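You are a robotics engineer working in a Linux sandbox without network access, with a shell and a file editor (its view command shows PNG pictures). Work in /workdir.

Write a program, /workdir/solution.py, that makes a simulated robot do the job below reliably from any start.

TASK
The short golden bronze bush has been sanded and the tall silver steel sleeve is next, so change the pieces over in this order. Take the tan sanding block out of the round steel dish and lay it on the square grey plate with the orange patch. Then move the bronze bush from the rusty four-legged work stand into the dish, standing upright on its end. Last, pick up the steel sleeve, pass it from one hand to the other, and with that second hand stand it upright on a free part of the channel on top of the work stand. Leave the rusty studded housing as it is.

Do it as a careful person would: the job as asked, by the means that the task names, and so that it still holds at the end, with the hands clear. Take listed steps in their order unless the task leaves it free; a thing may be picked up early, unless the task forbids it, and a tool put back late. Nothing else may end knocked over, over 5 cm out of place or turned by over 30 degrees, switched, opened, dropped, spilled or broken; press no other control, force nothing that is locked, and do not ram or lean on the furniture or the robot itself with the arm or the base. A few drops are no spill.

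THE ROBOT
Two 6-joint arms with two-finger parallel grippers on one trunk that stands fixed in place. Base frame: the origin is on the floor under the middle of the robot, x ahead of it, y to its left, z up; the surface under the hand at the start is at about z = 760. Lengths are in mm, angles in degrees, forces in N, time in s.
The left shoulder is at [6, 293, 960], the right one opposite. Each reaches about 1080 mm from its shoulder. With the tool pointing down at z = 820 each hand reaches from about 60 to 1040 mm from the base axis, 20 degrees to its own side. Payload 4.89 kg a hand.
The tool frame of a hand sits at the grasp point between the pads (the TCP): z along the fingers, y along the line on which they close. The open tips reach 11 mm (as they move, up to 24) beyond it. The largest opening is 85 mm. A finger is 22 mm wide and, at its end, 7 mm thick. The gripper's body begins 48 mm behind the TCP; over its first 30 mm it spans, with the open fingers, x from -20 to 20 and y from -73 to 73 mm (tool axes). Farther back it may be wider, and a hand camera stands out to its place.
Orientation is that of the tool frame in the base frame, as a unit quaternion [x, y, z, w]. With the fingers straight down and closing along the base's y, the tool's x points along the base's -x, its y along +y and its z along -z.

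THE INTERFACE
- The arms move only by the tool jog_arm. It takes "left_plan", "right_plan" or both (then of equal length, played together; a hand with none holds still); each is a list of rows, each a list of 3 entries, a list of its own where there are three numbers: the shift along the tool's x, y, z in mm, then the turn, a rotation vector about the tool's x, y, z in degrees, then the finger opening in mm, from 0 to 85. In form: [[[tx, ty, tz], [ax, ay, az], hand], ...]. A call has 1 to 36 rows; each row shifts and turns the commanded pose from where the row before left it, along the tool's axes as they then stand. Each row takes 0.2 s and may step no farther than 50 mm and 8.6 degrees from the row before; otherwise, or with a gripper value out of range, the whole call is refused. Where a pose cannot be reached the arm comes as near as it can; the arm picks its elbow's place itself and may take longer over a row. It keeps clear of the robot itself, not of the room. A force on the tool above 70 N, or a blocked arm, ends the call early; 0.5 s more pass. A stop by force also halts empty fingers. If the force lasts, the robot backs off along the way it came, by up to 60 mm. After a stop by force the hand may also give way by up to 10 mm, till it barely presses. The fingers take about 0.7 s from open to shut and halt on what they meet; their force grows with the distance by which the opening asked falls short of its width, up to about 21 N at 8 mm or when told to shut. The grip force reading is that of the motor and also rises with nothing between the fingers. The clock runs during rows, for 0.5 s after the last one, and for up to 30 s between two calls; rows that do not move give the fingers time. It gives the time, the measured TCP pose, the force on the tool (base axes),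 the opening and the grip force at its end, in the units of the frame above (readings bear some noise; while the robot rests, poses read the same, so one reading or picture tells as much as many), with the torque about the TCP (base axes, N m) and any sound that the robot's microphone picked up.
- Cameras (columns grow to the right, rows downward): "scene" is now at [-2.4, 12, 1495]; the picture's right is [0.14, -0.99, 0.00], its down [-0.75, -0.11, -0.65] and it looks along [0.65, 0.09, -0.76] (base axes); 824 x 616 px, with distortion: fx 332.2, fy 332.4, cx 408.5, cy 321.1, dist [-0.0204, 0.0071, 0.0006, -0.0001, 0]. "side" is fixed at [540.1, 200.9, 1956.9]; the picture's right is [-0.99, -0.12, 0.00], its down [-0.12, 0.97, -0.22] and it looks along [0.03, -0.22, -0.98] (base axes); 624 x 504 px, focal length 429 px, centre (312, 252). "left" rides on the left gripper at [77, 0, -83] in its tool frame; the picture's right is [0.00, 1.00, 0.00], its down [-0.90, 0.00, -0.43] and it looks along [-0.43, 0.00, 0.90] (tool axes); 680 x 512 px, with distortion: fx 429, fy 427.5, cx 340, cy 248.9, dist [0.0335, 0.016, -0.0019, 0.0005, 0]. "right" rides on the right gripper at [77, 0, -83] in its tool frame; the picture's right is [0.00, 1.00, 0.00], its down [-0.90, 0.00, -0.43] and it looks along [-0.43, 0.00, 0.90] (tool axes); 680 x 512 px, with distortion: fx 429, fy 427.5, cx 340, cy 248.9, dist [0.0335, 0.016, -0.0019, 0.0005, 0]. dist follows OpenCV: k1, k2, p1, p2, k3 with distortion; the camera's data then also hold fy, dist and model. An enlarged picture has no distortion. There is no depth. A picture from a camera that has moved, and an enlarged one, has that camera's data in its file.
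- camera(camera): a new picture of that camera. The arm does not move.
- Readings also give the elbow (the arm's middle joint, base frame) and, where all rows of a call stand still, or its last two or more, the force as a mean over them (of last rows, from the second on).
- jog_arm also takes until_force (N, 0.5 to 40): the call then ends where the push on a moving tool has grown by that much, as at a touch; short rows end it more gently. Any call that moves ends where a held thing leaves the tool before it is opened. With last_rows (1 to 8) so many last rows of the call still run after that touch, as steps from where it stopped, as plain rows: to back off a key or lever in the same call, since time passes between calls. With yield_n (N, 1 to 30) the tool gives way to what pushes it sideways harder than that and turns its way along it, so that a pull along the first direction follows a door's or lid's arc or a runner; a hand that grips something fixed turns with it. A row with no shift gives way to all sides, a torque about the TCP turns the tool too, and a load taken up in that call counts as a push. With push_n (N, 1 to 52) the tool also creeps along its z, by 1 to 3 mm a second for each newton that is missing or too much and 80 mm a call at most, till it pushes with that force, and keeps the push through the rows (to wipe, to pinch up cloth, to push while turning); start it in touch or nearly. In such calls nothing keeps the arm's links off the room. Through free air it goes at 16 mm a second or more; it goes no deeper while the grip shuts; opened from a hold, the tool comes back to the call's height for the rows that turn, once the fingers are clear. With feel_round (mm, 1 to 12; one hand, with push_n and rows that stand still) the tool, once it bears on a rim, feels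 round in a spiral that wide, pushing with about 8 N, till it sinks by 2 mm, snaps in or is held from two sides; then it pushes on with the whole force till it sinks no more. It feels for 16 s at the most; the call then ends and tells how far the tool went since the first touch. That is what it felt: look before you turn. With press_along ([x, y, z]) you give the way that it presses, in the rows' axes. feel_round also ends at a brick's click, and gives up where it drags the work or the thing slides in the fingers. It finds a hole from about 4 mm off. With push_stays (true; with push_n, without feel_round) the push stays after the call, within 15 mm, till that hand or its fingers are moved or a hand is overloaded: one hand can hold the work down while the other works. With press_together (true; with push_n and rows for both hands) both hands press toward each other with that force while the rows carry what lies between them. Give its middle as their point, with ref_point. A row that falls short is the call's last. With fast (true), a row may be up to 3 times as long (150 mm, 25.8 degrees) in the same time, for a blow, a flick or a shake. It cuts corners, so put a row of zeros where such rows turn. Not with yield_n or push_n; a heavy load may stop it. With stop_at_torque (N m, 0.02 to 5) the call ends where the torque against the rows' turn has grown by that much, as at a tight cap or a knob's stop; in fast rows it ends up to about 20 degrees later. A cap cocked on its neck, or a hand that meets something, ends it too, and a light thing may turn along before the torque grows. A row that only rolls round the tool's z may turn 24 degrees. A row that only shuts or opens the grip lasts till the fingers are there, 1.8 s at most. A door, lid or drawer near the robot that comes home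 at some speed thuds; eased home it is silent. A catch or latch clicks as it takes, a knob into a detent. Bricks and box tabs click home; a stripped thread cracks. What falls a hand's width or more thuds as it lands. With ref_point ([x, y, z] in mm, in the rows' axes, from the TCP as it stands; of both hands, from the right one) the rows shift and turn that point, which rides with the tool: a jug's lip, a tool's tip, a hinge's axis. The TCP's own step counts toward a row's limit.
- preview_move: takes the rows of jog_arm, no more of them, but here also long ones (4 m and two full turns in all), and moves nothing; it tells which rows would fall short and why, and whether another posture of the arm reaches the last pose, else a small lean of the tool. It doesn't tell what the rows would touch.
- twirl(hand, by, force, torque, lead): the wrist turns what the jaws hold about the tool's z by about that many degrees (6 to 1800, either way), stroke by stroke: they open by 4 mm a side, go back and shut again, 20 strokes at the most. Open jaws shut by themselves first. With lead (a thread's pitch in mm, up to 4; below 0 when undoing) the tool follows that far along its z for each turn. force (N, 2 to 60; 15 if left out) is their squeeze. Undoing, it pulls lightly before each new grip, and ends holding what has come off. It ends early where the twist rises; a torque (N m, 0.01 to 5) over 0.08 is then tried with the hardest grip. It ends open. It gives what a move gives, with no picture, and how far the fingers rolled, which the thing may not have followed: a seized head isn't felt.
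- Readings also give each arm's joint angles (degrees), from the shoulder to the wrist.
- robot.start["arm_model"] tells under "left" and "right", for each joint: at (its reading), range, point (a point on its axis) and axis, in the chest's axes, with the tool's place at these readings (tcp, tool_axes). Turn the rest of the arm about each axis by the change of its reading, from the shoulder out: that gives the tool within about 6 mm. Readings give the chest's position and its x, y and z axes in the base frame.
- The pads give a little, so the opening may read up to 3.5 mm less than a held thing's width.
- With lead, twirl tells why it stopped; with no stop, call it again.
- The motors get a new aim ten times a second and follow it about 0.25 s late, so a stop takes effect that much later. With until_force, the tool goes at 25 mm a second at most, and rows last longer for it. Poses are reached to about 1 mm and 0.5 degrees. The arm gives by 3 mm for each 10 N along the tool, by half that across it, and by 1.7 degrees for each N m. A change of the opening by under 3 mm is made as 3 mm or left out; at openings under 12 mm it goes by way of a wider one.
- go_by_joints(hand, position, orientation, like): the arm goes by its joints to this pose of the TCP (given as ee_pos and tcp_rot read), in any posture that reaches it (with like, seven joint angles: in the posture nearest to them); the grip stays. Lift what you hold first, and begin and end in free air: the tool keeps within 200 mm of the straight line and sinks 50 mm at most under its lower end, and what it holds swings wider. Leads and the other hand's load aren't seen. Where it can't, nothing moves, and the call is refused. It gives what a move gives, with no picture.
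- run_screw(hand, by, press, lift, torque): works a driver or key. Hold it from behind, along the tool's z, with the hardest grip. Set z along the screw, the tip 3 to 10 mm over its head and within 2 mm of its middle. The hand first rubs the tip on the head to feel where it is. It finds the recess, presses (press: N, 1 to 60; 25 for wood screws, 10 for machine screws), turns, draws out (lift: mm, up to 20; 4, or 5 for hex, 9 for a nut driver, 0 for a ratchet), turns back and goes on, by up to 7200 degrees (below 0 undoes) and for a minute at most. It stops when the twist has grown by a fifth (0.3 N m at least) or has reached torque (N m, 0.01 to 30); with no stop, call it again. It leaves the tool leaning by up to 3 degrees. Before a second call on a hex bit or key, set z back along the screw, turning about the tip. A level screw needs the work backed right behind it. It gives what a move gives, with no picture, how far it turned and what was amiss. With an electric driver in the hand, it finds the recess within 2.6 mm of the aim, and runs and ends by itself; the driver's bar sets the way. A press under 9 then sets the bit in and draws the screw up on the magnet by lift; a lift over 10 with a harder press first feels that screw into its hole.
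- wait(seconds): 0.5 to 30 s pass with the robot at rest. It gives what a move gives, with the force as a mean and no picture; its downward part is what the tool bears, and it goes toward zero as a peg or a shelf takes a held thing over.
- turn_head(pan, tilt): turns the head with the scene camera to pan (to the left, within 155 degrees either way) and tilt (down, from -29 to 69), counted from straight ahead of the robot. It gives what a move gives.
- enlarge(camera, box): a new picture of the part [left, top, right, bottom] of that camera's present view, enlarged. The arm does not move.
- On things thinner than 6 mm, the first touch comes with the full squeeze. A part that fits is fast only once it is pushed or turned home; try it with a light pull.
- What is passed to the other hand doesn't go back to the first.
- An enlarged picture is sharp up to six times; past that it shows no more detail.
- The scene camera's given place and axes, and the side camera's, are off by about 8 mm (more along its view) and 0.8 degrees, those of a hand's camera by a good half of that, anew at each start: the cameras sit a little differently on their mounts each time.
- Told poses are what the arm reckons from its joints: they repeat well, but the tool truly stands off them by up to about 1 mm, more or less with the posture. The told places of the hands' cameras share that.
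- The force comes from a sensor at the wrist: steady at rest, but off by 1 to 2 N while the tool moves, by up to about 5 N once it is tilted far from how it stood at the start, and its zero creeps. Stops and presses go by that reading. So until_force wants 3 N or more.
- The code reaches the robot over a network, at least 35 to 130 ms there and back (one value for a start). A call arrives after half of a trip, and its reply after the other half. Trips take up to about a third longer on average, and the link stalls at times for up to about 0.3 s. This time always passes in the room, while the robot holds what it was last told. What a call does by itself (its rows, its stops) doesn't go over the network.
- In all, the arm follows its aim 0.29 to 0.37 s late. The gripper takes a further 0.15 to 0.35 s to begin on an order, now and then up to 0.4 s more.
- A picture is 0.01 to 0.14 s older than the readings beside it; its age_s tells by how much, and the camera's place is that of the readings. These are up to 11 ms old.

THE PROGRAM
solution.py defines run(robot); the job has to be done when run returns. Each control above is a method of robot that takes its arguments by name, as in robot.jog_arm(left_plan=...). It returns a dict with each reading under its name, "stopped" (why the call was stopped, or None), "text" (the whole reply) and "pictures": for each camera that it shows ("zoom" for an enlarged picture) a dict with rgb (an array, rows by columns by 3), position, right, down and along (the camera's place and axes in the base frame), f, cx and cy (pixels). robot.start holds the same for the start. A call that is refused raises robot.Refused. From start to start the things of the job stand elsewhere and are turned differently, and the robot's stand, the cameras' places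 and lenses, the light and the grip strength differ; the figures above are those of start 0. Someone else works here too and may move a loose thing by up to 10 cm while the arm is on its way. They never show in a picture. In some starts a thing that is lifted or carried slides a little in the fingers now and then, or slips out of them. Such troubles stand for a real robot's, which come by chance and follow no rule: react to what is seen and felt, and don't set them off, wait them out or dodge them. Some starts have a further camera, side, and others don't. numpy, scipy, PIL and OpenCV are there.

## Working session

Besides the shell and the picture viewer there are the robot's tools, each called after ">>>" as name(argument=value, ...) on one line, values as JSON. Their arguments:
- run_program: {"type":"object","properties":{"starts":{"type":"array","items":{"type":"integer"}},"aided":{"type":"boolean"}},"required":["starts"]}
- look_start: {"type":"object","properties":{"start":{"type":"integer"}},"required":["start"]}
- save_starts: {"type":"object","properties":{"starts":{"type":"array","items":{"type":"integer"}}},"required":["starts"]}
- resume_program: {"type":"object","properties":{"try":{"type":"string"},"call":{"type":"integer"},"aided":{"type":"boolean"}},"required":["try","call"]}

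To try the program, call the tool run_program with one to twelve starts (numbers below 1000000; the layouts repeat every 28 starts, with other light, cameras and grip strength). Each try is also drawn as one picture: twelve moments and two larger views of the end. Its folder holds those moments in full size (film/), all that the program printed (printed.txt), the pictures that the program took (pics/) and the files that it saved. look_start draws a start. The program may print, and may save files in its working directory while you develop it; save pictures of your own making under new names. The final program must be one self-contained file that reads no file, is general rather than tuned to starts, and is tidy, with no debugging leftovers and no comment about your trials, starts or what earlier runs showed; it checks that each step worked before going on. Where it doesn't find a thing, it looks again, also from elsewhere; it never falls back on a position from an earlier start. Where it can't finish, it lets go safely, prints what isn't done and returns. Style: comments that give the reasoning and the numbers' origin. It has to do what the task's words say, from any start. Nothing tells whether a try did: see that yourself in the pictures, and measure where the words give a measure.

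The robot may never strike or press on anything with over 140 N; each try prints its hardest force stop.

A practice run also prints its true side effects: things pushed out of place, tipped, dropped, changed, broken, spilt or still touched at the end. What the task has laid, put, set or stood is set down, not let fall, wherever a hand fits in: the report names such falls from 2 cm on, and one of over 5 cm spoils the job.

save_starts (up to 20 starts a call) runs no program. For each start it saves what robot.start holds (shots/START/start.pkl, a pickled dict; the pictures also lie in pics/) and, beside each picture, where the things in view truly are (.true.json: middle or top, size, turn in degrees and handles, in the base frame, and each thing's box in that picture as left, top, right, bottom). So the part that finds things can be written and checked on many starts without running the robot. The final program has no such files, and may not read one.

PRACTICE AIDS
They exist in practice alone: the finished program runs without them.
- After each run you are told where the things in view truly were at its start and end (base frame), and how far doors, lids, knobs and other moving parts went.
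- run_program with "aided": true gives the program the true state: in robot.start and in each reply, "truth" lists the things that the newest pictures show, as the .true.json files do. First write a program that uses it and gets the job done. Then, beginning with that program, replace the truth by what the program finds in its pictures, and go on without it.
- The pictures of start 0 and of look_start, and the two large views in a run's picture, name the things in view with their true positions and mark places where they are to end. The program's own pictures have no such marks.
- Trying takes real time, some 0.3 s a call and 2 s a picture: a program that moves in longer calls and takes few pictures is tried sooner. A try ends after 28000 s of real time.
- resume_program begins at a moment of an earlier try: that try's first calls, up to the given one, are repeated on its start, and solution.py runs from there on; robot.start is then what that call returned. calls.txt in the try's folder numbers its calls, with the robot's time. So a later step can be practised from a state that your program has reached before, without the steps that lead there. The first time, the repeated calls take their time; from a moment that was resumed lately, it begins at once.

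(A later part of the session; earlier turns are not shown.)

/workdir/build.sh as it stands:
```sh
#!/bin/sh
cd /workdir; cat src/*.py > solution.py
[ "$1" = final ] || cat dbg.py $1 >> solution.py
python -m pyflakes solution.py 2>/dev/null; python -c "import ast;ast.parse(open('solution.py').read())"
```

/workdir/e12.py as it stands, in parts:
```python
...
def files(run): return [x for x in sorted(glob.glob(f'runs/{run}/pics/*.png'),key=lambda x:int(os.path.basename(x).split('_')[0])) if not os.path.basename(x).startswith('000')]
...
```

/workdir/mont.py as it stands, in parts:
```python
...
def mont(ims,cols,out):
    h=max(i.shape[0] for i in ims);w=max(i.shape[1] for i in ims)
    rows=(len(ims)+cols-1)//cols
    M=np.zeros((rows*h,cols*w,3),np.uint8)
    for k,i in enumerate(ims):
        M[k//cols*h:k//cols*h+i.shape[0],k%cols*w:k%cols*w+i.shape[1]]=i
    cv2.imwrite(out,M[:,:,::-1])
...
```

View /workdir/runs/029_start125/film.png

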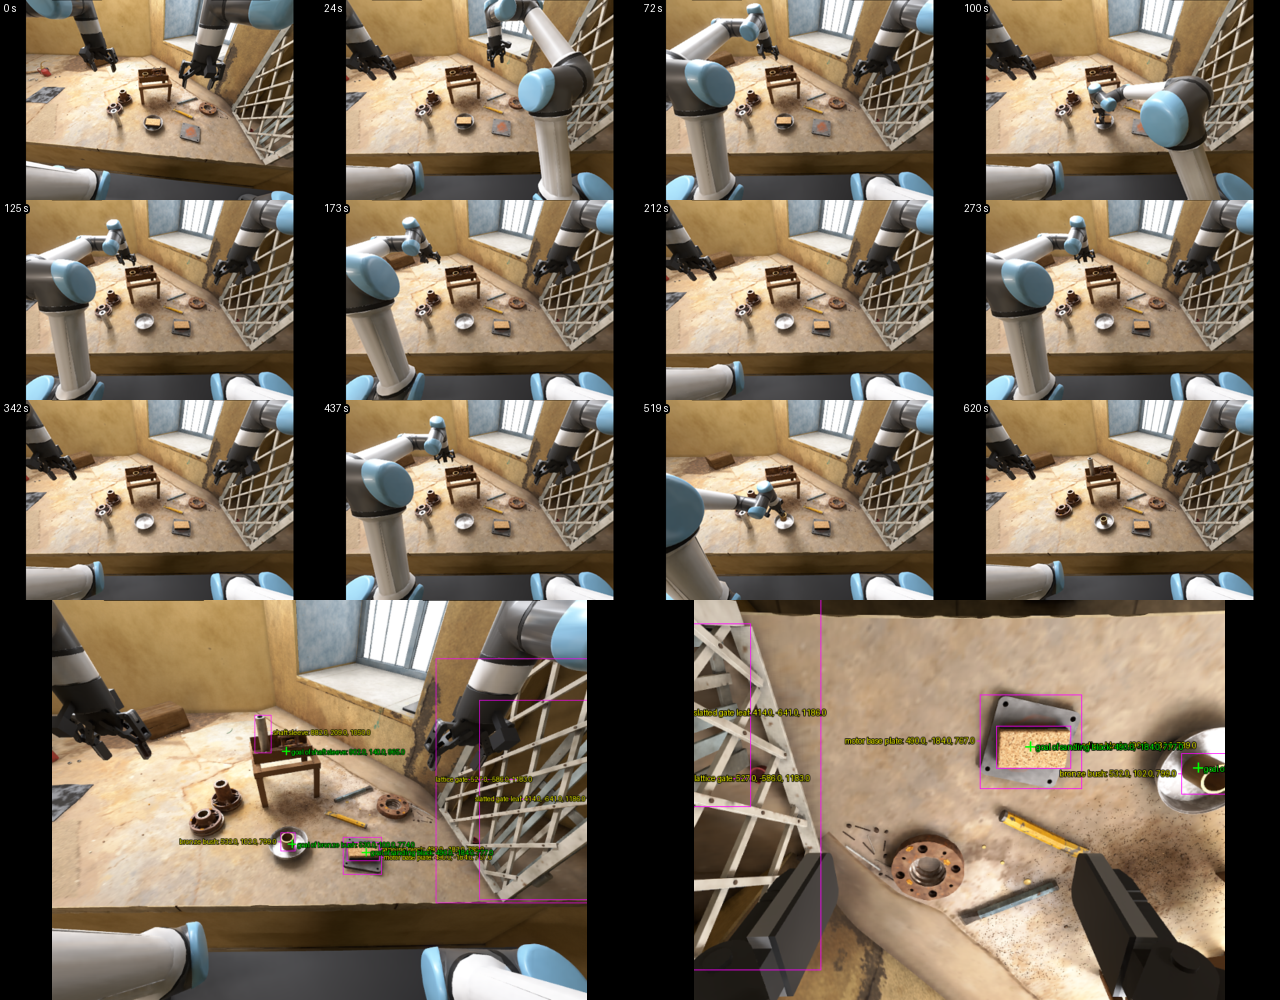

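View /workdir/runs/029_start122/film.png

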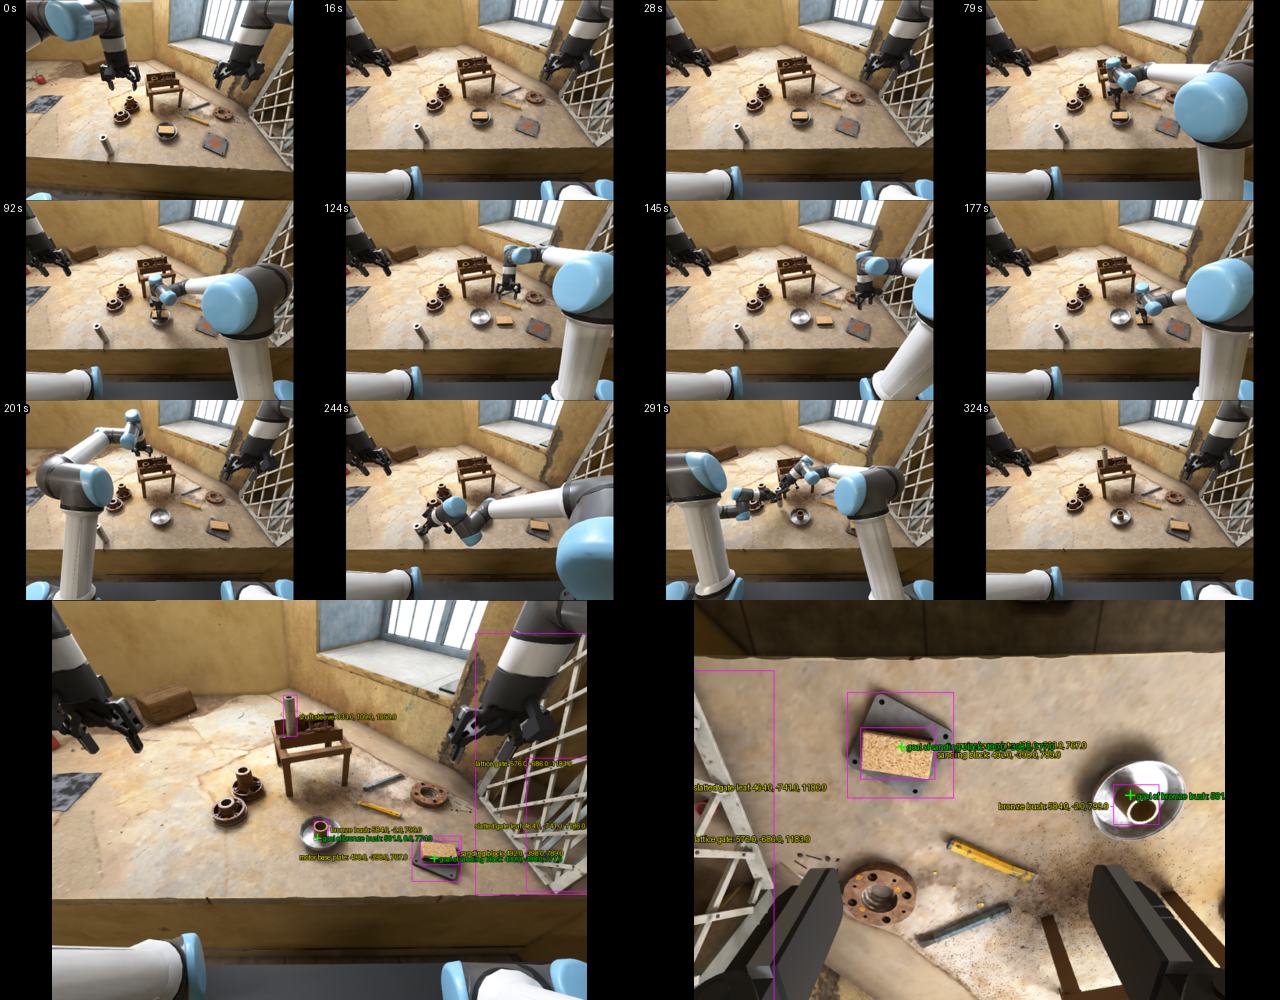

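```bash
cd /workdir && ./build.sh && echo logged build
```

```text
logged build
```

>>> run_program(starts=[125])

```text
start 125: the program ran to its end; ended at 241 s after 133 calls; force stops 0; side effects: none; picture: runs/030_start125/film.png
truly, at the start (base frame, mm): sanding block middle [530.0, 100.0, 793.0], turned -90.0 degrees; motor base plate middle [490.0, -184.0, 767.0], turned 78.0 degrees; bronze bush middle [883.0, 207.0, 990.0], turned -90.0 degrees; nut dish top [530.0, 100.0, 774.0], turned -90.0 degrees; shaft sleeve middle [502.0, 366.0, 845.0], turned 49.0 degrees
truly, at the end (base frame, mm): sanding block middle [490.0, -183.0, 789.0], turned -90.0 degrees; motor base plate middle [490.0, -184.0, 767.0], turned 78.0 degrees; bronze bush middle [529.0, 101.0, 799.0], turned -89.0 degrees; nut dish top [531.0, 100.0, 774.0], turned -90.0 degrees; shaft sleeve middle [883.0, 209.0, 1050.0], turned 115.0 degrees; work stand channel top [901.0, 140.0, 965.0], turned -75.0 degrees; lattice gate middle [527.0, -586.0, 1183.0], turned to 0.0 degrees (shut 32.0, open -35.0); slatted gate leaf middle [414.0, -641.0, 1186.0], turned to 0.0 degrees (shut 0.0, open 170.0)
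truly, parts that move: lattice gate turns from 32 (shut) to -35 (open) degrees: 0 at the start, 0 to 0 on the way, 0 at the end; slatted gate leaf turns from 0 (shut) to 170 (open) degrees: 0 at the start, 0 to 0 on the way, 0 at the end
Done: the block is on the plate, the bush in the dish and the sleeve on the channel.
```

```bash
cd /workdir && ./build.sh final && md5sum solution.py && awk '$2>120 && $2<500' runs/029_start125/calls.txt | sed 's/ s / /; s/jog_arm/j/; s/camera/c/; s/enlarge/e/' | tr '\n' ';'; echo; cat runs/029_start125/pics/$(ls runs/029_start125/pics | grep left.json | sed -n 12p) | head -c 700; echo
python - <<'EOF'
from e12 import *
fs=[f for f in files('029_start125') if 'left' in f][6:48]
ims=[]
for f in fs:
    im=cv2.resize(cv2.imread(f),(286,215))[:,:,::-1].copy(); cv2.putText(im,os.path.basename(f)[:3],(5,20),0,0.6,(0,255,0),2); ims.append(im)
mont(ims,7,'o.png')
EOF
```

```text
484304dcc43a0f4761ff780572af0ce7  solution.py
59 123.7 j;60 125.2 j;61 125.3 c;62 127.4 j;63 127.5 c;64 129.5 j;65 129.6 c;66 130.9 j;67 132.8 j;68 136.4 wait;69 139.4 j;70 140.7 j;71 140.8 e;72 140.9 e;73 141.6 e;74 157.2 j;75 157.3 c;76 164.9 j;77 165.0 c;78 173.5 j;79 175.8 j;80 175.9 c;81 179.6 j;82 184.8 j;83 184.9 c;84 186.9 j;85 187.0 c;86 189.1 j;87 189.1 c;88 191.2 j;89 191.3 c;90 193.3 j;91 193.4 c;92 199.5 j;93 201.8 j;94 204.7 j;95 208.3 wait;96 211.9 j;97 212.0 e;98 212.2 e;99 218.5 j;100 218.6 c;101 220.7 j;102 220.8 c;103 223.0 j;104 223.1 c;105 225.1 j;106 225.2 c;107 227.2 j;108 227.3 c;109 233.3 j;110 234.9 j;111 238.5 wait;112 238.6 c;113 238.7 e;114 241.2 j;115 244.8 wait;116 246.2 j;117 247.9 j;118 252.5 j;119 256.9 j;120 258.4 j;121 258.5 e;122 258.6 e;123 273.3 j;124 273.4 c;125 280.7 j;126 280.8 c;127 289.3 j;128 291.6 j;129 291.7 c;130 295.4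 j;131 295.5 e;132 295.6 e;133 301.9 j;134 302.0 c;135 304.0 j;136 304.1 c;137 306.2 j;138 306.2 c;139 308.3 j;140 308.4 c;141 310.4 j;142 310.5 c;143 316.5 j;144 318.1 j;145 321.7 wait;146 321.8 c;147 321.9 e;148 324.3 j;149 327.9 wait;150 329.5 j;151 331.2 j;152 335.8 j;153 340.0 j;154 341.5 j;155 341.6 e;156 341.8 e;157 356.4 j;158 356.5 c;159 363.6 j;160 363.9 c;161 372.3 j;162 374.6 j;163 374.7 c;164 378.4 j;165 378.5 e;166 378.6 e;167 384.8 j;168 384.9 c;169 387.0 j;170 387.1 c;171 389.1 j;172 389.2 c;173 391.2 j;174 391.3 c;175 393.3 j;176 393.4 c;177 399.4 j;178 401.0 j;179 404.6 wait;180 404.8 c;181 404.9 e;182 407.4 j;183 410.9 wait;184 412.6 j;185 414.1 j;186 418.7 j;187 422.9 j;188 424.4 j;189 424.4 e;190 424.6 e;191 437.1 j;192 437.2 c;193 444.3 j;194 444.4 c;195 452.8 j;196 454.9 j;197 455.0 c;198 458.6 j;199 458.7 e;200 458.9 e;201 464.9 j;202 464.9 c;203 467.0 j;204 467.2 c;205 469.2 j;206 469.3 c;207 471.3 j;208 471.4 c;209 473.4 j;210 473.5 c;211 479.5 j;212 482.1 j;213 485.0 j;214 488.6 wait;215 492.8 j;216 492.9 e;217 493.0 e;218 498.2 j;
{"position": [953.9, 261.6, 1289.9], "right": [-0.5017, -0.865, -0.0058], "down": [-0.8651, 0.5017, 0.0051], "along": [-0.0015, 0.0076, -1.0], "f": 429.0, "cx": 340.0, "cy": 248.9, "fy": 427.5, "dist": [0.0335, 0.016, -0.0019, 0.0005, 0], "model": "radial", "age_s": 0.043}
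```

View /workdir/o.png

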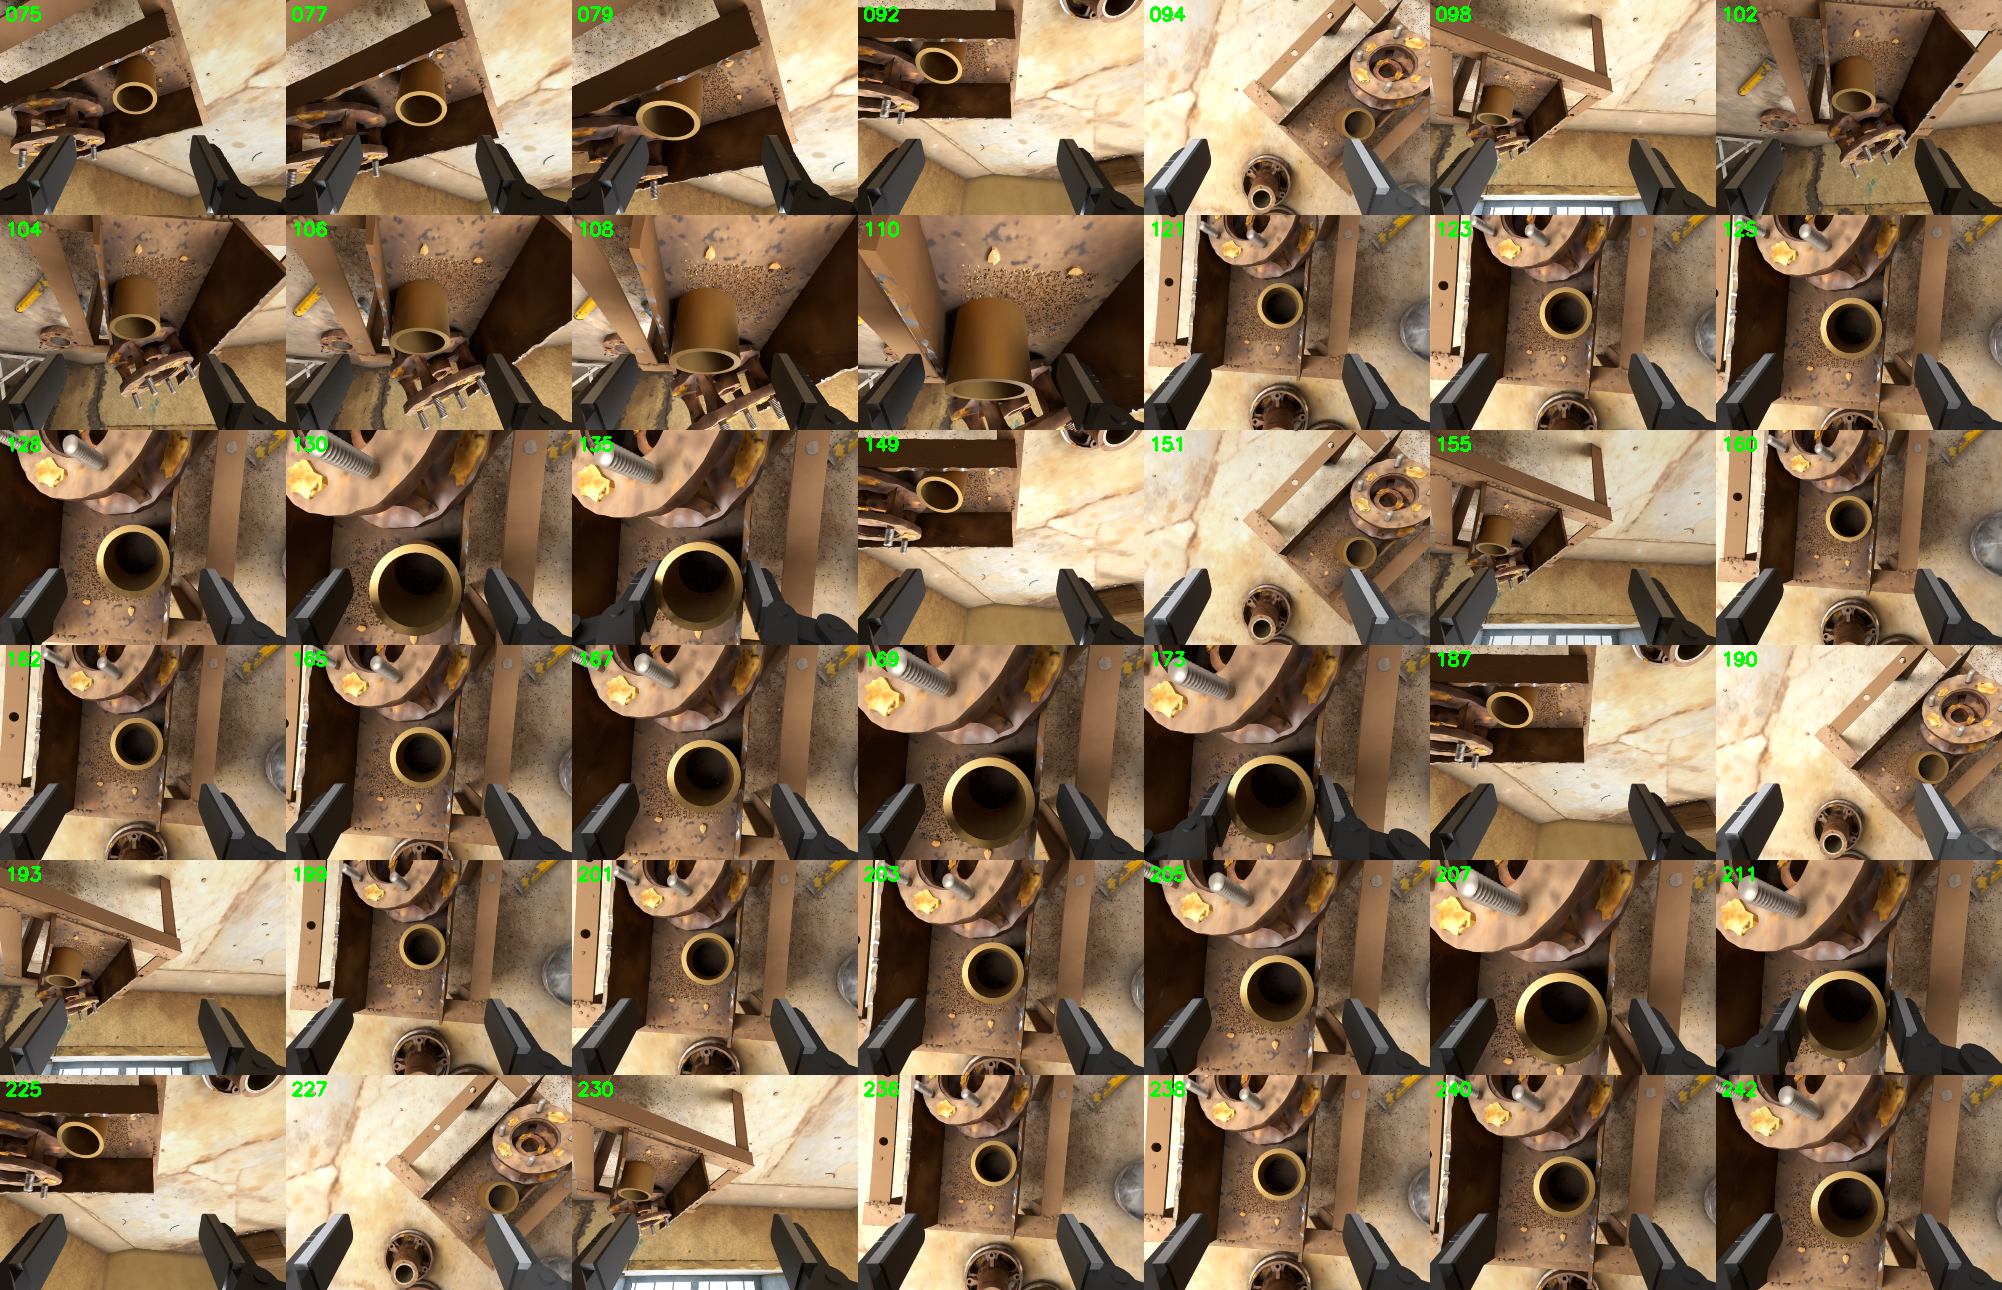

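```bash
cd /workdir && md5sum solution.py && cat src/f_job.py
```

```text
484304dcc43a0f4761ff780572af0ce7  solution.py


# ----------------------------------------------------------------------------------- the job

# Out of the head's sight of the bench, and well above all that stands on it.
PARKED = {"left": (450, 420, 1230, 0, 0), "right": (400, -300, 1230, 0, 0)}
# Views from 550 mm up that overlap three deep; the headings differ so that a camera's shift can
# be told from its turn. They are given for the left hand and mirrored for the right.
SURVEY = [(540, 340, 1200, 40, -20), (710, 330, 1190, 0, -5),
          (670, 130, 1190, -45, -15), (520, 140, 1200, -90, -25)]
# The sleeve weighs 12 N and hangs straight when held above its middle. The giver takes it 31 mm
# under its top and carries it so low that it would still be between the pads if it slid down to the
# bench. The taker comes in flatter, 51 mm lower.
GIVER_HEIGHT, GIVER_TILT, GIVER_CRUISE = 54, 45, BENCH + 22
TAKER_HEIGHT, TAKER_TILT, TAKER_DROP = 8, 70, 51
# The bush is held where the fingers just clear the channel's low wall.
BUSH_HEIGHT, BUSH_TILT, BLOCK_TILT = 11, 35, -15
STEPS = {BLOCK: "lay the sanding block on the grey plate", BUSH: "stand the bronze bush in the dish",
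         SLEEVE: "pass the steel sleeve from hand to hand and stand it on the channel"}


def attitudes(shape, tier):
    """How a thing may be turned: as it should stand (tier 0), fallen over (1) or aslant (2).
    The turns are spaced so that its ends move by about 8 mm from one to the next."""
    if shape is STAND:  # its low wall faces the robot
        return [[turned(yaw) for yaw in range(-45, 46, 3)], [], []][tier]
    if shape is PLATE:
        return [[turned(yaw) for yaw in range(0, 90, 6)], [], []][tier]
    if shape is DISH:
        return [[np.eye(3)], [], []][tier]
    step = 15 if shape is BUSH else 6
    if shape is BLOCK:
        leans = (12, 0), (24, 0), (0, 15), (0, 30)
        return [[turned(yaw) for yaw in range(0, 180, step)], [],
                [turned(yaw, *lean) for yaw in range(0, 360, 9) for lean in leans]][tier]
    return [[np.eye(3)], [turned(yaw, 90) for yaw in range(0, 180, step)],
            [turned(yaw, lean) for lean in (20, 35, 50, 65, 78) for yaw in range(0, 360, step + 3)]][tier]


class Job:
    def __init__(self, robot):
        self.robot, self.readings = robot, dict(robot.start)
        self.left, self.right = self.arms = [Arm(robot, self.readings, name) for name in ("left", "right")]
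        self.room = Room(self.arms)
        self.things = self.room.things
        self.mounts = {camera: np.zeros(6) for camera in ("left", "right", "scene")}
        self.grips = {}         # by arm, the grip that it holds with
        self.set_down = set()   # what has been set down by hand and not been lifted since
        self.missed = {}        # by shape, where a hand came for it in vain
        self.setbacks = 0       # how many tries have failed since the last grasp
        self.passed = False     # the left hand has had the sleeve from the right
        self.surveyed, self.overview = False, None

    # Looking

    def view(self, camera, reply, key):
        self.readings.update(reply)
        arms = np.vstack([arm.body() for arm in self.arms])
        return View(reply["pictures"][key], self.mounts[camera]).without(arms)

    def hand_view(self, arm):
        return self.view(arm.name, self.robot.camera(camera=arm.name), arm.name)

    def head_view(self, centre, reach):
        """The head's picture, enlarged to `reach` mm round a point."""
        pixel, depth = self.overview.project(np.array(centre, float))
        size = np.array(self.overview.free.shape[::-1])
        half = size / size[1] * np.clip(reach * self.overview.matrix[0, 0] / depth, size[1] / 12, size[1] / 2)
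        middle = np.clip(pixel, half, size - half)
        box = [int(round(edge)) for edge in np.r_[middle - half, middle + half]]
        return self.view("scene", self.robot.enlarge(camera="scene", box=box), "zoom")

    def bench_views(self):
        return [self.head_view((650, y, BENCH + 90), 360) for y in (230, -190)]

    def survey_views(self):
        """Views of the whole bench from each hand, with the camera's name."""
        for arm in self.arms:
            self.make_way(but=arm)
            for pose in SURVEY:
                self.travel(arm, np.array(pose, float) * (1, arm.side, 1, arm.side, 1))
                yield arm.name, self.hand_view(arm)
        self.make_way()

    def close_views(self, point, count=3):
        """Views of a point from 300 mm off: steep, and 35 degrees apart where there is room."""
        poses = poses_at(point, CAMERA_AT + 300 * CAMERA_AIM, range(-180, 180, 15), range(-25, 45, 10))
        aims = tool_axes(poses) @ CAMERA_AIM
        rays = np.insert(point - np.linspace(45, 260, 20)[:, None] * aims[:, None], 3, 0, axis=2)
        hidden = self.room.gaps(rays, without=STEPS).min(-1) < 8
        costs = {arm: crowding(self.room.gaps(arm.balls(poses, gripper_balls(WIDEST, WIDEST))) - 30)
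                 + strain(arm, poses) + 40 * hidden + 0.3 * poses[:, 4] + 0.03 * np.abs(poses[:, 3])
                 for arm in self.arms}
        arm = min(costs, key=lambda arm: np.sort(costs[arm])[:10].mean())
        self.make_way(but=arm)
        cost, views = costs[arm], []
        while len(views) < count and cost.min() < BARRED:
            self.travel(arm, poses[cost.argmin()])
            views.append(self.hand_view(arm))
            apart = np.degrees(np.arccos(np.clip(aims @ aims[cost.argmin()], -1, 1)))
            cost = cost + 3 * np.maximum(35 - apart, 0) + BARRED * (apart < 8)
        return views

    def footings(self, shape, around):
        """Middles of 140 mm tiles on which a thing may rest: everywhere, or just round a point."""
        floor = {STAND: CHANNEL_FLOOR, PLATE: PLATE_TOP, DISH: DISH_FLOOR}.get(shape, BENCH)
        tiles = [(x, y, floor) for x in np.arange(400, 1150, 140) for y in np.arange(-560, 600, 140)]
        if around is not None:
            tiles = [(*around[:2], floor)]
        if shape in STEPS:
            # The block is too long for the dish's floor and sits 4 mm up its wall.
            borne = [self.things[support].centre + 4 * UP * (shape is BLOCK and support is DISH)
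                     for support in (DISH, PLATE) if support in self.things]
            if shape is not BLOCK:  # which never comes near the stand
                borne += [self.things[STAND].placed(shift) for shift in square(140, 140)]
            tiles += [tile for tile in borne if around is None or np.linalg.norm((tile - around)[:2]) < 130]
        return np.array(tiles, float)

    def guesses(self, views, shape, around=None):
        """The likeliest places of a thing, the best first. Odd attitudes, which are many, are
        tried only while no plainer one convinces, and the oddest only round a point."""
        grain = 7 if shape is STAND else 4 if shape is BUSH else 5
        spots, missed, found = self.footings(shape, around), self.missed.get(shape, ()), []
        for tier in range(2 if around is None else 3):
            seeds = [Thing(shape, spot, axes) for axes in attitudes(shape, tier) for spot in spots]
            if shape in STEPS:
                seeds = [seed.resting(seed.centre) for seed in seeds]
            hits = search(views if shape in STEPS else views[:3], seeds, square(70, grain), grain, keep=8)
            for hit in (self.settled(views, hit) for hit in hits):
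                hit.score -= 0.1 * sum(np.linalg.norm(hit.centre - spot) < 25 for spot in missed)
                found.append(hit)
            if shape in STEPS:  # it isn't inside the clutter or another thing
                found = [hit for hit in found
                         if self.room.gaps(np.r_[hit.centre, 0][None], without=[shape]).min() > 4]
            if any(hit.score > SURE + 0.12 for hit in found):
                break
        return sorted(found, key=lambda hit: -hit.score)

    def settled(self, views, thing, grains=(3.0, 1.0)):
        """Refines a place as far as the views allow. One side tells where a thing rests and which
        way it points; only views from two sides tell its height and its lean."""
        round_one = thing.shape is DISH or isinstance(thing.shape, Tube) and thing.lean() < UPRIGHT
        plain = fit(views, thing, spins=() if round_one else [UP], grains=grains)
        sides = [unit(view.position - thing.centre) for view in views if plain.in_sight([view]) > 0.5]
        two_sides = any(a @ b < 0.92 for a in sides for b in sides)  # 23 degrees apart
        if thing.shape not in STEPS or plain.score < 0.2 or not two_sides:
            return plain
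        free = fit(views, plain, np.eye(3), plain.axes.T[:3 if thing.shape is BLOCK else 2], (4.0, 2.0, 1.0))
        # The levels that things rest on are at least 14 mm apart.
        slight = abs(free.lean() - plain.lean()) < UPRIGHT and abs(free.centre[2] - plain.centre[2]) < 7
        level = min(plain.lean(), 90 - plain.lean()) < 1
        better = free.score >= plain.score + 0.02 and free.foot() >= BENCH - 4
        return free if better and not (slight and level) else plain

    def tracked(self, views, thing, rivals=100):
        """The thing, if the views show it about where it is thought to be. One that was moved along
        itself still fits there in part, so no place up to `rivals` away may fit clearly better."""
        near, far = (self.settled(views, search(views, [thing], square(reach, grain), grain)[0], (grain, 0.8))
                     for reach, grain in ((10, 2), (rivals, 4)))
        fitting = [hit for hit in (near, far) if np.linalg.norm(hit.centre - thing.centre) < 15
                   and hit.score > max(FAIR, far.score - 0.1)]
        return fitting[0] if fitting else None

    def looks_for(self, last, views):
        """Ever more thorough looks for a thing: views, the point to search round, and the score
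        that makes a guess worth a closer look."""
        yield views, None, SURE + 0.1 if len(views) < 3 else FAIR
        if last:
            yield self.close_views(last.centre), last.centre, FAIR
        yield self.bench_views() + [view for _, view in self.survey_views()], None, 0.15

    def confirmed(self, guess, views):
        """What three close views show round a guess, scored no better than all views bear out."""
        self.things[guess.shape] = guess  # the hand keeps off it while it looks
        close = self.close_views(guess.centre)
        del self.things[guess.shape]
        hits = [hit for hit in self.guesses(close, guess.shape, guess.centre) if hit.in_sight(close) > 2.3]
        for hit in hits:
            hit.score = min(hit.score, hit.scores(close + views, 2.0)[0] + 0.05)
        return hits

    def find(self, shape, views, last):
        """Finds a thing. In one or two views, other edges can pass for it; so it counts as found
        only when it fits three views, taken from close by if need be."""
        for views, around, least in self.looks_for(last, views):
            guesses = [guess for guess in self.guesses(views, shape, around) if guess.score > least]
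            if last:  # of guesses that fit about as well, the nearer is the likelier
                guesses.sort(key=lambda hit: np.linalg.norm(hit.centre - last.centre) / 3000 - hit.score)
            hits = []
            for k, guess in enumerate(guesses[:5]):
                if all(np.linalg.norm(guess.centre - other.centre) > 40 for other in guesses[:k]):
                    clear = guess.score > SURE + 0.08 and guess.in_sight(views) > 2.5
                    hits += [guess] if clear else self.confirmed(guess, views)
                    if any(hit.score > SURE for hit in hits):
                        return max(hits, key=lambda hit: hit.score)
        if any(hit.score > FAIR for hit in hits):  # half hidden, it seems; the hand checks on its way
            return max(hits, key=lambda hit: hit.score)
        self.set_down.discard(shape)
        raise Stuck(f"the {shape.name} is nowhere to be seen")

    def locate(self, shape, views):
        """Finds a thing and notes its place. If that fails, the hands keep off its last place."""
        last = thing = self.things.pop(shape, None)
        try:
            thing = self.find(shape, views, last)
        finally:
            self.things.pop(shape, None)
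            if thing:
                self.things[shape] = thing.succeeding(last) if last and isinstance(shape, Tube) else thing

    def relocate(self, shape, views):
        self.locate(shape, views)
        if shape is STAND:
            self.survey_stand()
        self.make_way()

    def survey(self):
        """Calibrates the cameras, finds the things and maps the clutter."""
        self.readings.update(self.robot.turn_head(pan=0, tilt=45))  # it stays so, as calibrated
        self.make_way()
        self.overview = self.view("scene", self.robot.camera(camera="scene"), "scene")
        named = [("scene", view) for view in self.bench_views()] + list(self.survey_views())
        cameras, views = [name for name, _ in named], [view for _, view in named]
        self.mounts, agreeing = calibrate(views, cameras)
        if agreeing < 100:  # ample for 18 unknowns, and more than chance gives
            raise Stuck("the cameras' views of the bench don't agree")
        self.room.map_bench(views)
        for shape in (STAND, DISH, PLATE, SLEEVE):
            self.locate(shape, views)
        block = self.guesses(views, BLOCK, self.things[DISH].centre)
        if block and block[0].score > SURE:
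            self.things[BLOCK] = block[0]
        else:
            self.locate(BLOCK, views)
        self.room.map_clutter()
        self.locate(BUSH, self.survey_stand())
        self.surveyed = True

    def survey_stand(self):
        """The gaps in the channel are a finger wide, so it is measured from close by."""
        for count in (2, 4):
            stand = self.things[STAND]
            views = self.close_views(stand.placed(np.array([0, 20, 40.0])), count)
            views.append(self.head_view(stand.centre, 200))
            stand = self.things[STAND] = fit(views, stand, spins=[UP])
            seeds = [Thing(HOUSING, stand.placed(np.array([k * HOUSING_OFF, 0, HOUSING_TOP])),
                           stand.axes @ turned(0, k * HOUSING_LEAN)) for k in (-1, 1)]
            along = stand.axes[:, 1]
            shifts = np.outer(range(-CHANNEL_END, CHANNEL_END, 3), along)
            housing = fit(views, search(views, seeds, shifts, 3)[0], np.eye(3), [along])
            if stand.score > SURE and housing.score > FAIR:
                self.things[HOUSING] = housing
                return views
        raise Stuck("the channel and the housing can't be made out")

    def take_stock(self):
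        """With both hands out of the way, checks every loose thing and finds what has gone."""
        views = self.bench_views()
        for shape in (STAND, DISH, PLATE, BLOCK, BUSH, SLEEVE):
            thing = self.things[shape]
< truncated lines 263-305 >
...s after each that it is still there, and
        closes on it. No stage is long enough to push the sleeve over, should it have been moved."""
        arm, shape = grip.arm, grip.load.shape
        self.travel(arm, backed(grip.pose, RUN_UP))
        if arm.opening != grip.opening:
            arm.fingers(grip.opening)
        pose = grip.pose
        try:
            for stage in (RUN_UP, 80, 52, 26, 0):
                if stage < RUN_UP and arm.go(backed(pose, stage), 5, until_force=6):
                    raise Setback(f"the {arm.name} hand touched something on its way to the {shape.name}")
                # From closer than 50 mm a thing overfills the picture, which then only tells
                # whether it is midway between the fingers. What the other hand holds can't be far.
                thing, loose = self.things[shape], not any(other.load for other in self.arms)
                seen = self.tracked([self.hand_view(arm)], thing, 100 if loose and stage > 50 else 8)
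                across, play = tool_axes(pose)[:, 1], 2 + (grip.opening - grip.width) / 4
                if not seen or stage < 50 and abs((seen.centre - thing.centre) @ across) > play:
                    self.missed.setdefault(shape, []).append(thing.centre)
                    raise Setback(f"the {shape.name} isn't where it was")
                if any(other.emptied() for other in self.arms):
                    raise Setback(f"the {shape.name} slipped before it was handed over")
                if stage > 50:
                    self.things[shape], spin = seen, seen.axes @ thing.axes.T
                    aim = pose_of(seen.centre + spin @ (pose[:3] - thing.centre), spin @ tool_axes(pose))
                    if abs(wrapped(aim[3] - grip.pose[3])) > 12:
                        raise Setback(f"the {shape.name} is turned another way than it seemed")
                    pose = aim
            arm.fingers(0)
            if not grip.width - 4 < arm.width() < grip.width + 6:  # the pads give by up to 3.5 mm
                raise Setback(f"the {arm.name} hand got no proper hold of the {shape.name}")
        except Setback:
            self.room.failed.append(pose)
            arm.fingers(grip.opening)
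            arm.go(backed(pose, RUN_UP), 10)
            raise
        del self.things[shape]
        arm.load, arm.load_width = grip.load, arm.width()
        self.grips[arm] = grip._replace(pose=pose)
        self.set_down.discard(shape)
        self.missed.pop(shape, None)
        self.setbacks = 0
        if grip.hoist:
            arm.go(raised(pose, grip.hoist), 8)
            self.check_load(arm)

    def check_load(self, arm):
        """Measures how the load now sits: it may have slid down or swung between the pads.
        Returns the views, with the load left out of them."""
        held, (position, axes) = arm.held(), arm.frame()
        views = [self.hand_view(arm), self.head_view(held.centre, 190)]
        swings = Rotation.from_rotvec(np.outer(range(-32, 33, 4), axes[:, 1]), degrees=True).as_matrix()
        seeds = [Thing(held.shape, position + swing @ (held.centre - position), swing @ held.axes)
                 for swing in swings]
        shifts = np.array([on * np.cross(axes[:, 1], UP) - down * UP for on in range(-12, 13, 3)
                           for down in range(-9, 80 if held.shape is SLEEVE else 25, 3)])
        shifts = shifts[held.foot() + shifts[:, 2] > min(BENCH, held.foot()) - 6]  # the bench stops it
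        near, far = (fit(views, start, axes.T[[0, 2]], [axes[:, 1]])
                     for start in (held, search(views, seeds, shifts, 3)[0]))
        seen = far if far.score > near.score + 0.08 else near  # a reflection can pass for a tube's end
        if seen.score > max(SURE, held.scores(views, 2.0)[0] + 0.05):
            arm.hold(seen)
            self.grips[arm] = self.grips[arm]._replace(load=arm.load)
        return [view.without(arm.held().balls()) for view in views]

    def place_for(self, shape):
        if shape is BLOCK:
            return Place(PLATE, self.things[PLATE].centre, 28)
        if shape is BUSH:
            return Place(DISH, self.things[DISH].centre, 45)  # 16 mm over the dish's rim
        stand = self.things[STAND]
        housing = stand.local(self.things[HOUSING].centre)[1]
        side = -np.copysign(1, housing)  # half way from the housing's flank to the farther end
        return Place(STAND, stand.placed(np.array([0, (housing + side * (55 + CHANNEL_END)) / 2, 0])), 40)

    def plan(self, thing, grips, final=True):
        """The cheapest of these grips, and the place to take the thing to with it: its own, if
        `final`, or else the open bench, where it can be gripped anew."""
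        spare = self.room.spare_place(thing)
        detour = 1000 if thing.shape in self.set_down else 50  # not twice running
        places = [(0, self.place_for(thing.shape))] * final + [(detour, spare)]
        places += [(detour + 100, spare._replace(lean=90))] * (thing.shape is not BLOCK)
        least, best = BARRED, None
        for surcharge, place in places:
            for grip in sorted(grips, key=lambda grip: grip.cost):
                if grip.cost + surcharge >= least:
                    break
                cost = grip.cost + surcharge + self.room.setting(grip, place)[0]
                if cost < least:
                    least, best = cost, (grip, place)
        if not best:
            raise Setback(f"no hand has room to take the {thing.shape.name} and set it down")
        return best

    def put(self, arm, place):
        """Carries the load to its place, checks both, and lowers it until it touches."""
        shape = arm.load.shape
        pose = self.room.setting(self.grips[arm], place)[1]
        self.carry(arm, raised(pose, place.hover), min(place.spot[2], PLATE_TOP) + place.hover)
        for height in (10, 0):
            views = self.check_load(arm)
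            support = place.support and self.tracked(views, self.things[place.support])
            if place.support and not support:
                self.seek_support(arm, place.support, views)
                raise Setback(f"the {place.support.name} isn't where it was")
            if place.support in (DISH, PLATE):
                place = place._replace(spot=support.centre)
            pose = self.room.poses_for(self.grips[arm], place, [pose[3]])[0]
            if height:
                arm.go(np.r_[pose[:2], max(arm.pose()[2], pose[2] + height), pose[3:]], 8)
                if arm.go(raised(pose, height), 5, until_force=4):
                    break
        touched = arm.go(raised(pose, -12), 2, until_force=4)
        if not touched or arm.held().foot() > place.spot[2] + 12:
            self.room.failed.append(pose)
            arm.go(raised(arm.pose(), 30), 6)
            raise Setback(f"the {shape.name} didn't come to rest at the right height")
        self.release(arm, place)

    def seek_support(self, arm, shape, views):
        """Notes the new place of a plate or dish that these views plainly show near by. Otherwise
        the load is set aside, so that both hands are free for a search."""
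        near = [hit for hit in self.guesses(views, shape) if hit.score > SURE + 0.1
                and np.linalg.norm(hit.centre - self.things[shape].centre) < 130]
        if near and shape is not STAND:
            self.things[shape] = near[0]
        else:
            self.put_away(arm, final=False)

    def release(self, arm, place):
        """Opens the hand on a load that rests in its place, and draws back."""
        thing, grip = arm.held(), self.grips.pop(arm)
        flat = turned(bearing(thing.axes[:, 2 if place.lean else 0]), place.lean)
        spot = np.r_[thing.centre[:2], place.spot[2]]
        self.things[thing.shape] = Thing(thing.shape, spot, flat).resting(spot)
        self.set_down.add(thing.shape)
        arm.load = None
        arm.fingers(grip.opening)
        arm.go(backed(arm.pose(), 25), 5)
        arm.go(backed(arm.pose(), RUN_UP - 25), 15)

    def put_away(self, arm, final=True):
        self.put(arm, self.plan(arm.held(), [self.grips[arm]], final)[1])

    def fetch(self, shape, arms, height, tilt, final=True):
        """Picks a thing up and takes it to its place or, failing that, into the open. `arms` tells
        which hands may do it, and the surcharge for each."""
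        thing = self.things[shape]
        grips = [grip._replace(cost=grip.cost + surcharge) for arm, surcharge in arms.items()
                 for grip in self.room.grips(arm, thing, height, tilt)]
        try:
            grip, _ = self.plan(thing, grips, final)
        except Setback:  # it may have been misjudged
            self.missed.setdefault(shape, []).append(thing.centre)
            self.relocate(shape, self.close_views(thing.centre))
            raise
        self.grasp(grip)
        self.put_away(grip.arm, final)

    def hand_over(self):
        """The right hand picks the sleeve up and gives it to the left, which reaches the channel."""
        giver, taker = self.right, self.left
        if giver.load:
            grip = self.grips[giver]
        else:
            sleeve = self.things[SLEEVE]
            grips = self.room.grips(giver, sleeve, GIVER_HEIGHT, GIVER_TILT)
            grip = min((grip for grip in grips if sleeve.lean() < UPRIGHT and 35 <= grip.pose[4] <= 55),
                       key=lambda grip: grip.cost + 0.1 * abs(wrapped(grip.pose[3] - 70)), default=None)
            if not grip:  # it lies, or is hemmed in: first stand it up in the open
                return self.fetch(SLEEVE, {giver: 0, taker: 60}, GIVER_HEIGHT, GIVER_TILT, final=False)
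        pose = self.room.meeting(grip, taker, TAKER_TILT, TAKER_DROP, self.place_for(SLEEVE).spot)
        if not giver.load:
            self.grasp(grip)
        self.carry(giver, pose, GIVER_CRUISE)
        self.check_load(giver)
        sleeve = self.things[SLEEVE] = giver.held()
        try:
            height = giver.frame()[0][2] - TAKER_DROP - sleeve.centre[2]
            grips = self.room.grips(taker, sleeve, height, TAKER_TILT)
            grip = next((grip for grip in grips if sleeve.lean() < UPRIGHT and grip.pose[4] >= 60), None)
            if grip:
                self.grasp(grip)
        finally:
            self.things.pop(SLEEVE, None)
        if not grip:  # it sits badly in the right hand, which has to take it anew
            return self.put_away(giver, final=False)
        giver.load, self.passed = None, True
        giver.fingers(WIDEST)
        giver.go(backed(giver.pose(), RUN_UP), 15)
        self.park(giver)
        self.check_load(taker)
        self.put_away(taker)

    def give_up_load(self, arm):
        """Rises clear of a load that has slipped or can't be carried on, and notes it as lying
        straight below. Whatever is still between the fingers first goes down to a touch."""
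        thing, arm.load = arm.held(), None
        below = np.arange(max(thing.foot(), BENCH), BENCH - 10, -5.0)
        column = np.c_[np.tile(thing.centre[:2], (len(below), 1)), below, np.zeros(len(below))]
        floor = max(below[np.argmax(self.room.gaps(column[:, None]).min(-1) < 4)], BENCH)
        self.things[thing.shape] = thing.resting(np.r_[thing.centre[:2], floor])
        if arm.width() > 2:
            arm.go(raised(arm.pose(), floor - thing.foot() - 5), 5, until_force=4)
            arm.fingers(min(arm.width() + 25, WIDEST))
        arm.go(raised(backed(arm.pose(), 40), 60), 10, until_force=10)

    # The order of work

    def done(self, shape):
        """Whether a thing was set down by hand and now stands or lies flat, well within its place."""
        if shape not in self.set_down or shape not in self.things or shape is SLEEVE and not self.passed:
            return False
        thing, place = self.things[shape], self.place_for(shape)
        off = thing.resting(place.spot).centre - thing.centre
        return thing.lean() < UPRIGHT and abs(off[2]) < 7 and np.hypot(*off[:2]) < 28

    def advance(self):
        """Sees how things stand and does the first step that isn't done; False if there is none."""
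        for arm in self.arms:
            if arm.emptied():
                shape = arm.load.shape
                self.give_up_load(arm)
                self.make_way()
                self.relocate(shape, self.bench_views())
        self.make_way()
        holder = next((arm for arm in self.arms if arm.load), None)
        if holder:
            self.check_load(holder)
            if self.setbacks > 2:  # a fresh start, with both hands free to look
                self.put_away(holder, final=False)
                return True
            shape = holder.load.shape
        else:
            self.take_stock()
            shape = next((shape for shape in STEPS if not self.done(shape)), None)
        if shape is SLEEVE and not self.passed and holder is not self.left:
            self.hand_over()
        elif holder:
            self.put_away(holder, final=shape is not SLEEVE or self.passed)
        elif shape is SLEEVE:  # what was passed doesn't go back
            self.fetch(SLEEVE, {self.left: 0}, TAKER_HEIGHT, TAKER_TILT)
        elif shape is BUSH:
            self.fetch(BUSH, dict.fromkeys(self.arms, 0), BUSH_HEIGHT, BUSH_TILT)
        elif shape is BLOCK:
            self.fetch(BLOCK, dict.fromkeys(self.arms, 0), 0, BLOCK_TILT)
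        return shape is not None

    def work(self):
        for _ in range(30):
            try:
                if not self.surveyed:
                    self.survey()
                if not self.advance():
                    return
            except Setback as setback:
                print(f"Trying again: {setback}.")
                self.setbacks += 1
                if self.setbacks > 7:
                    break
                self.readings.update(self.robot.wait(seconds=3))  # what has fallen comes to rest
        raise Stuck("too many tries went wrong")

    def leave(self):
        """Sets down on the open bench whatever a hand still holds, and takes both hands clear."""
        for arm in self.arms:
            for last_try in (False, False, True):
                try:
                    if arm.emptied() or arm.load and last_try:
                        self.give_up_load(arm)
                    if arm.load:
                        self.put_away(arm, final=False)
                    self.park(arm)
                    break
                except (Setback, Stuck, self.robot.Refused) as why:
                    print(f"The {arm.name} hand isn't clear yet: {why}.")


def run(robot):
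    job = Job(robot)
    try:
        job.work()
        print("Done: the block is on the plate, the bush in the dish and the sleeve on the channel.")
    except (Stuck, Setback, robot.Refused) as why:
        print(f"Can't finish: {why}.")
        for shape, step in STEPS.items():
            if not job.done(shape):
                print(f"Not done: {step}.")
    job.leave()
```

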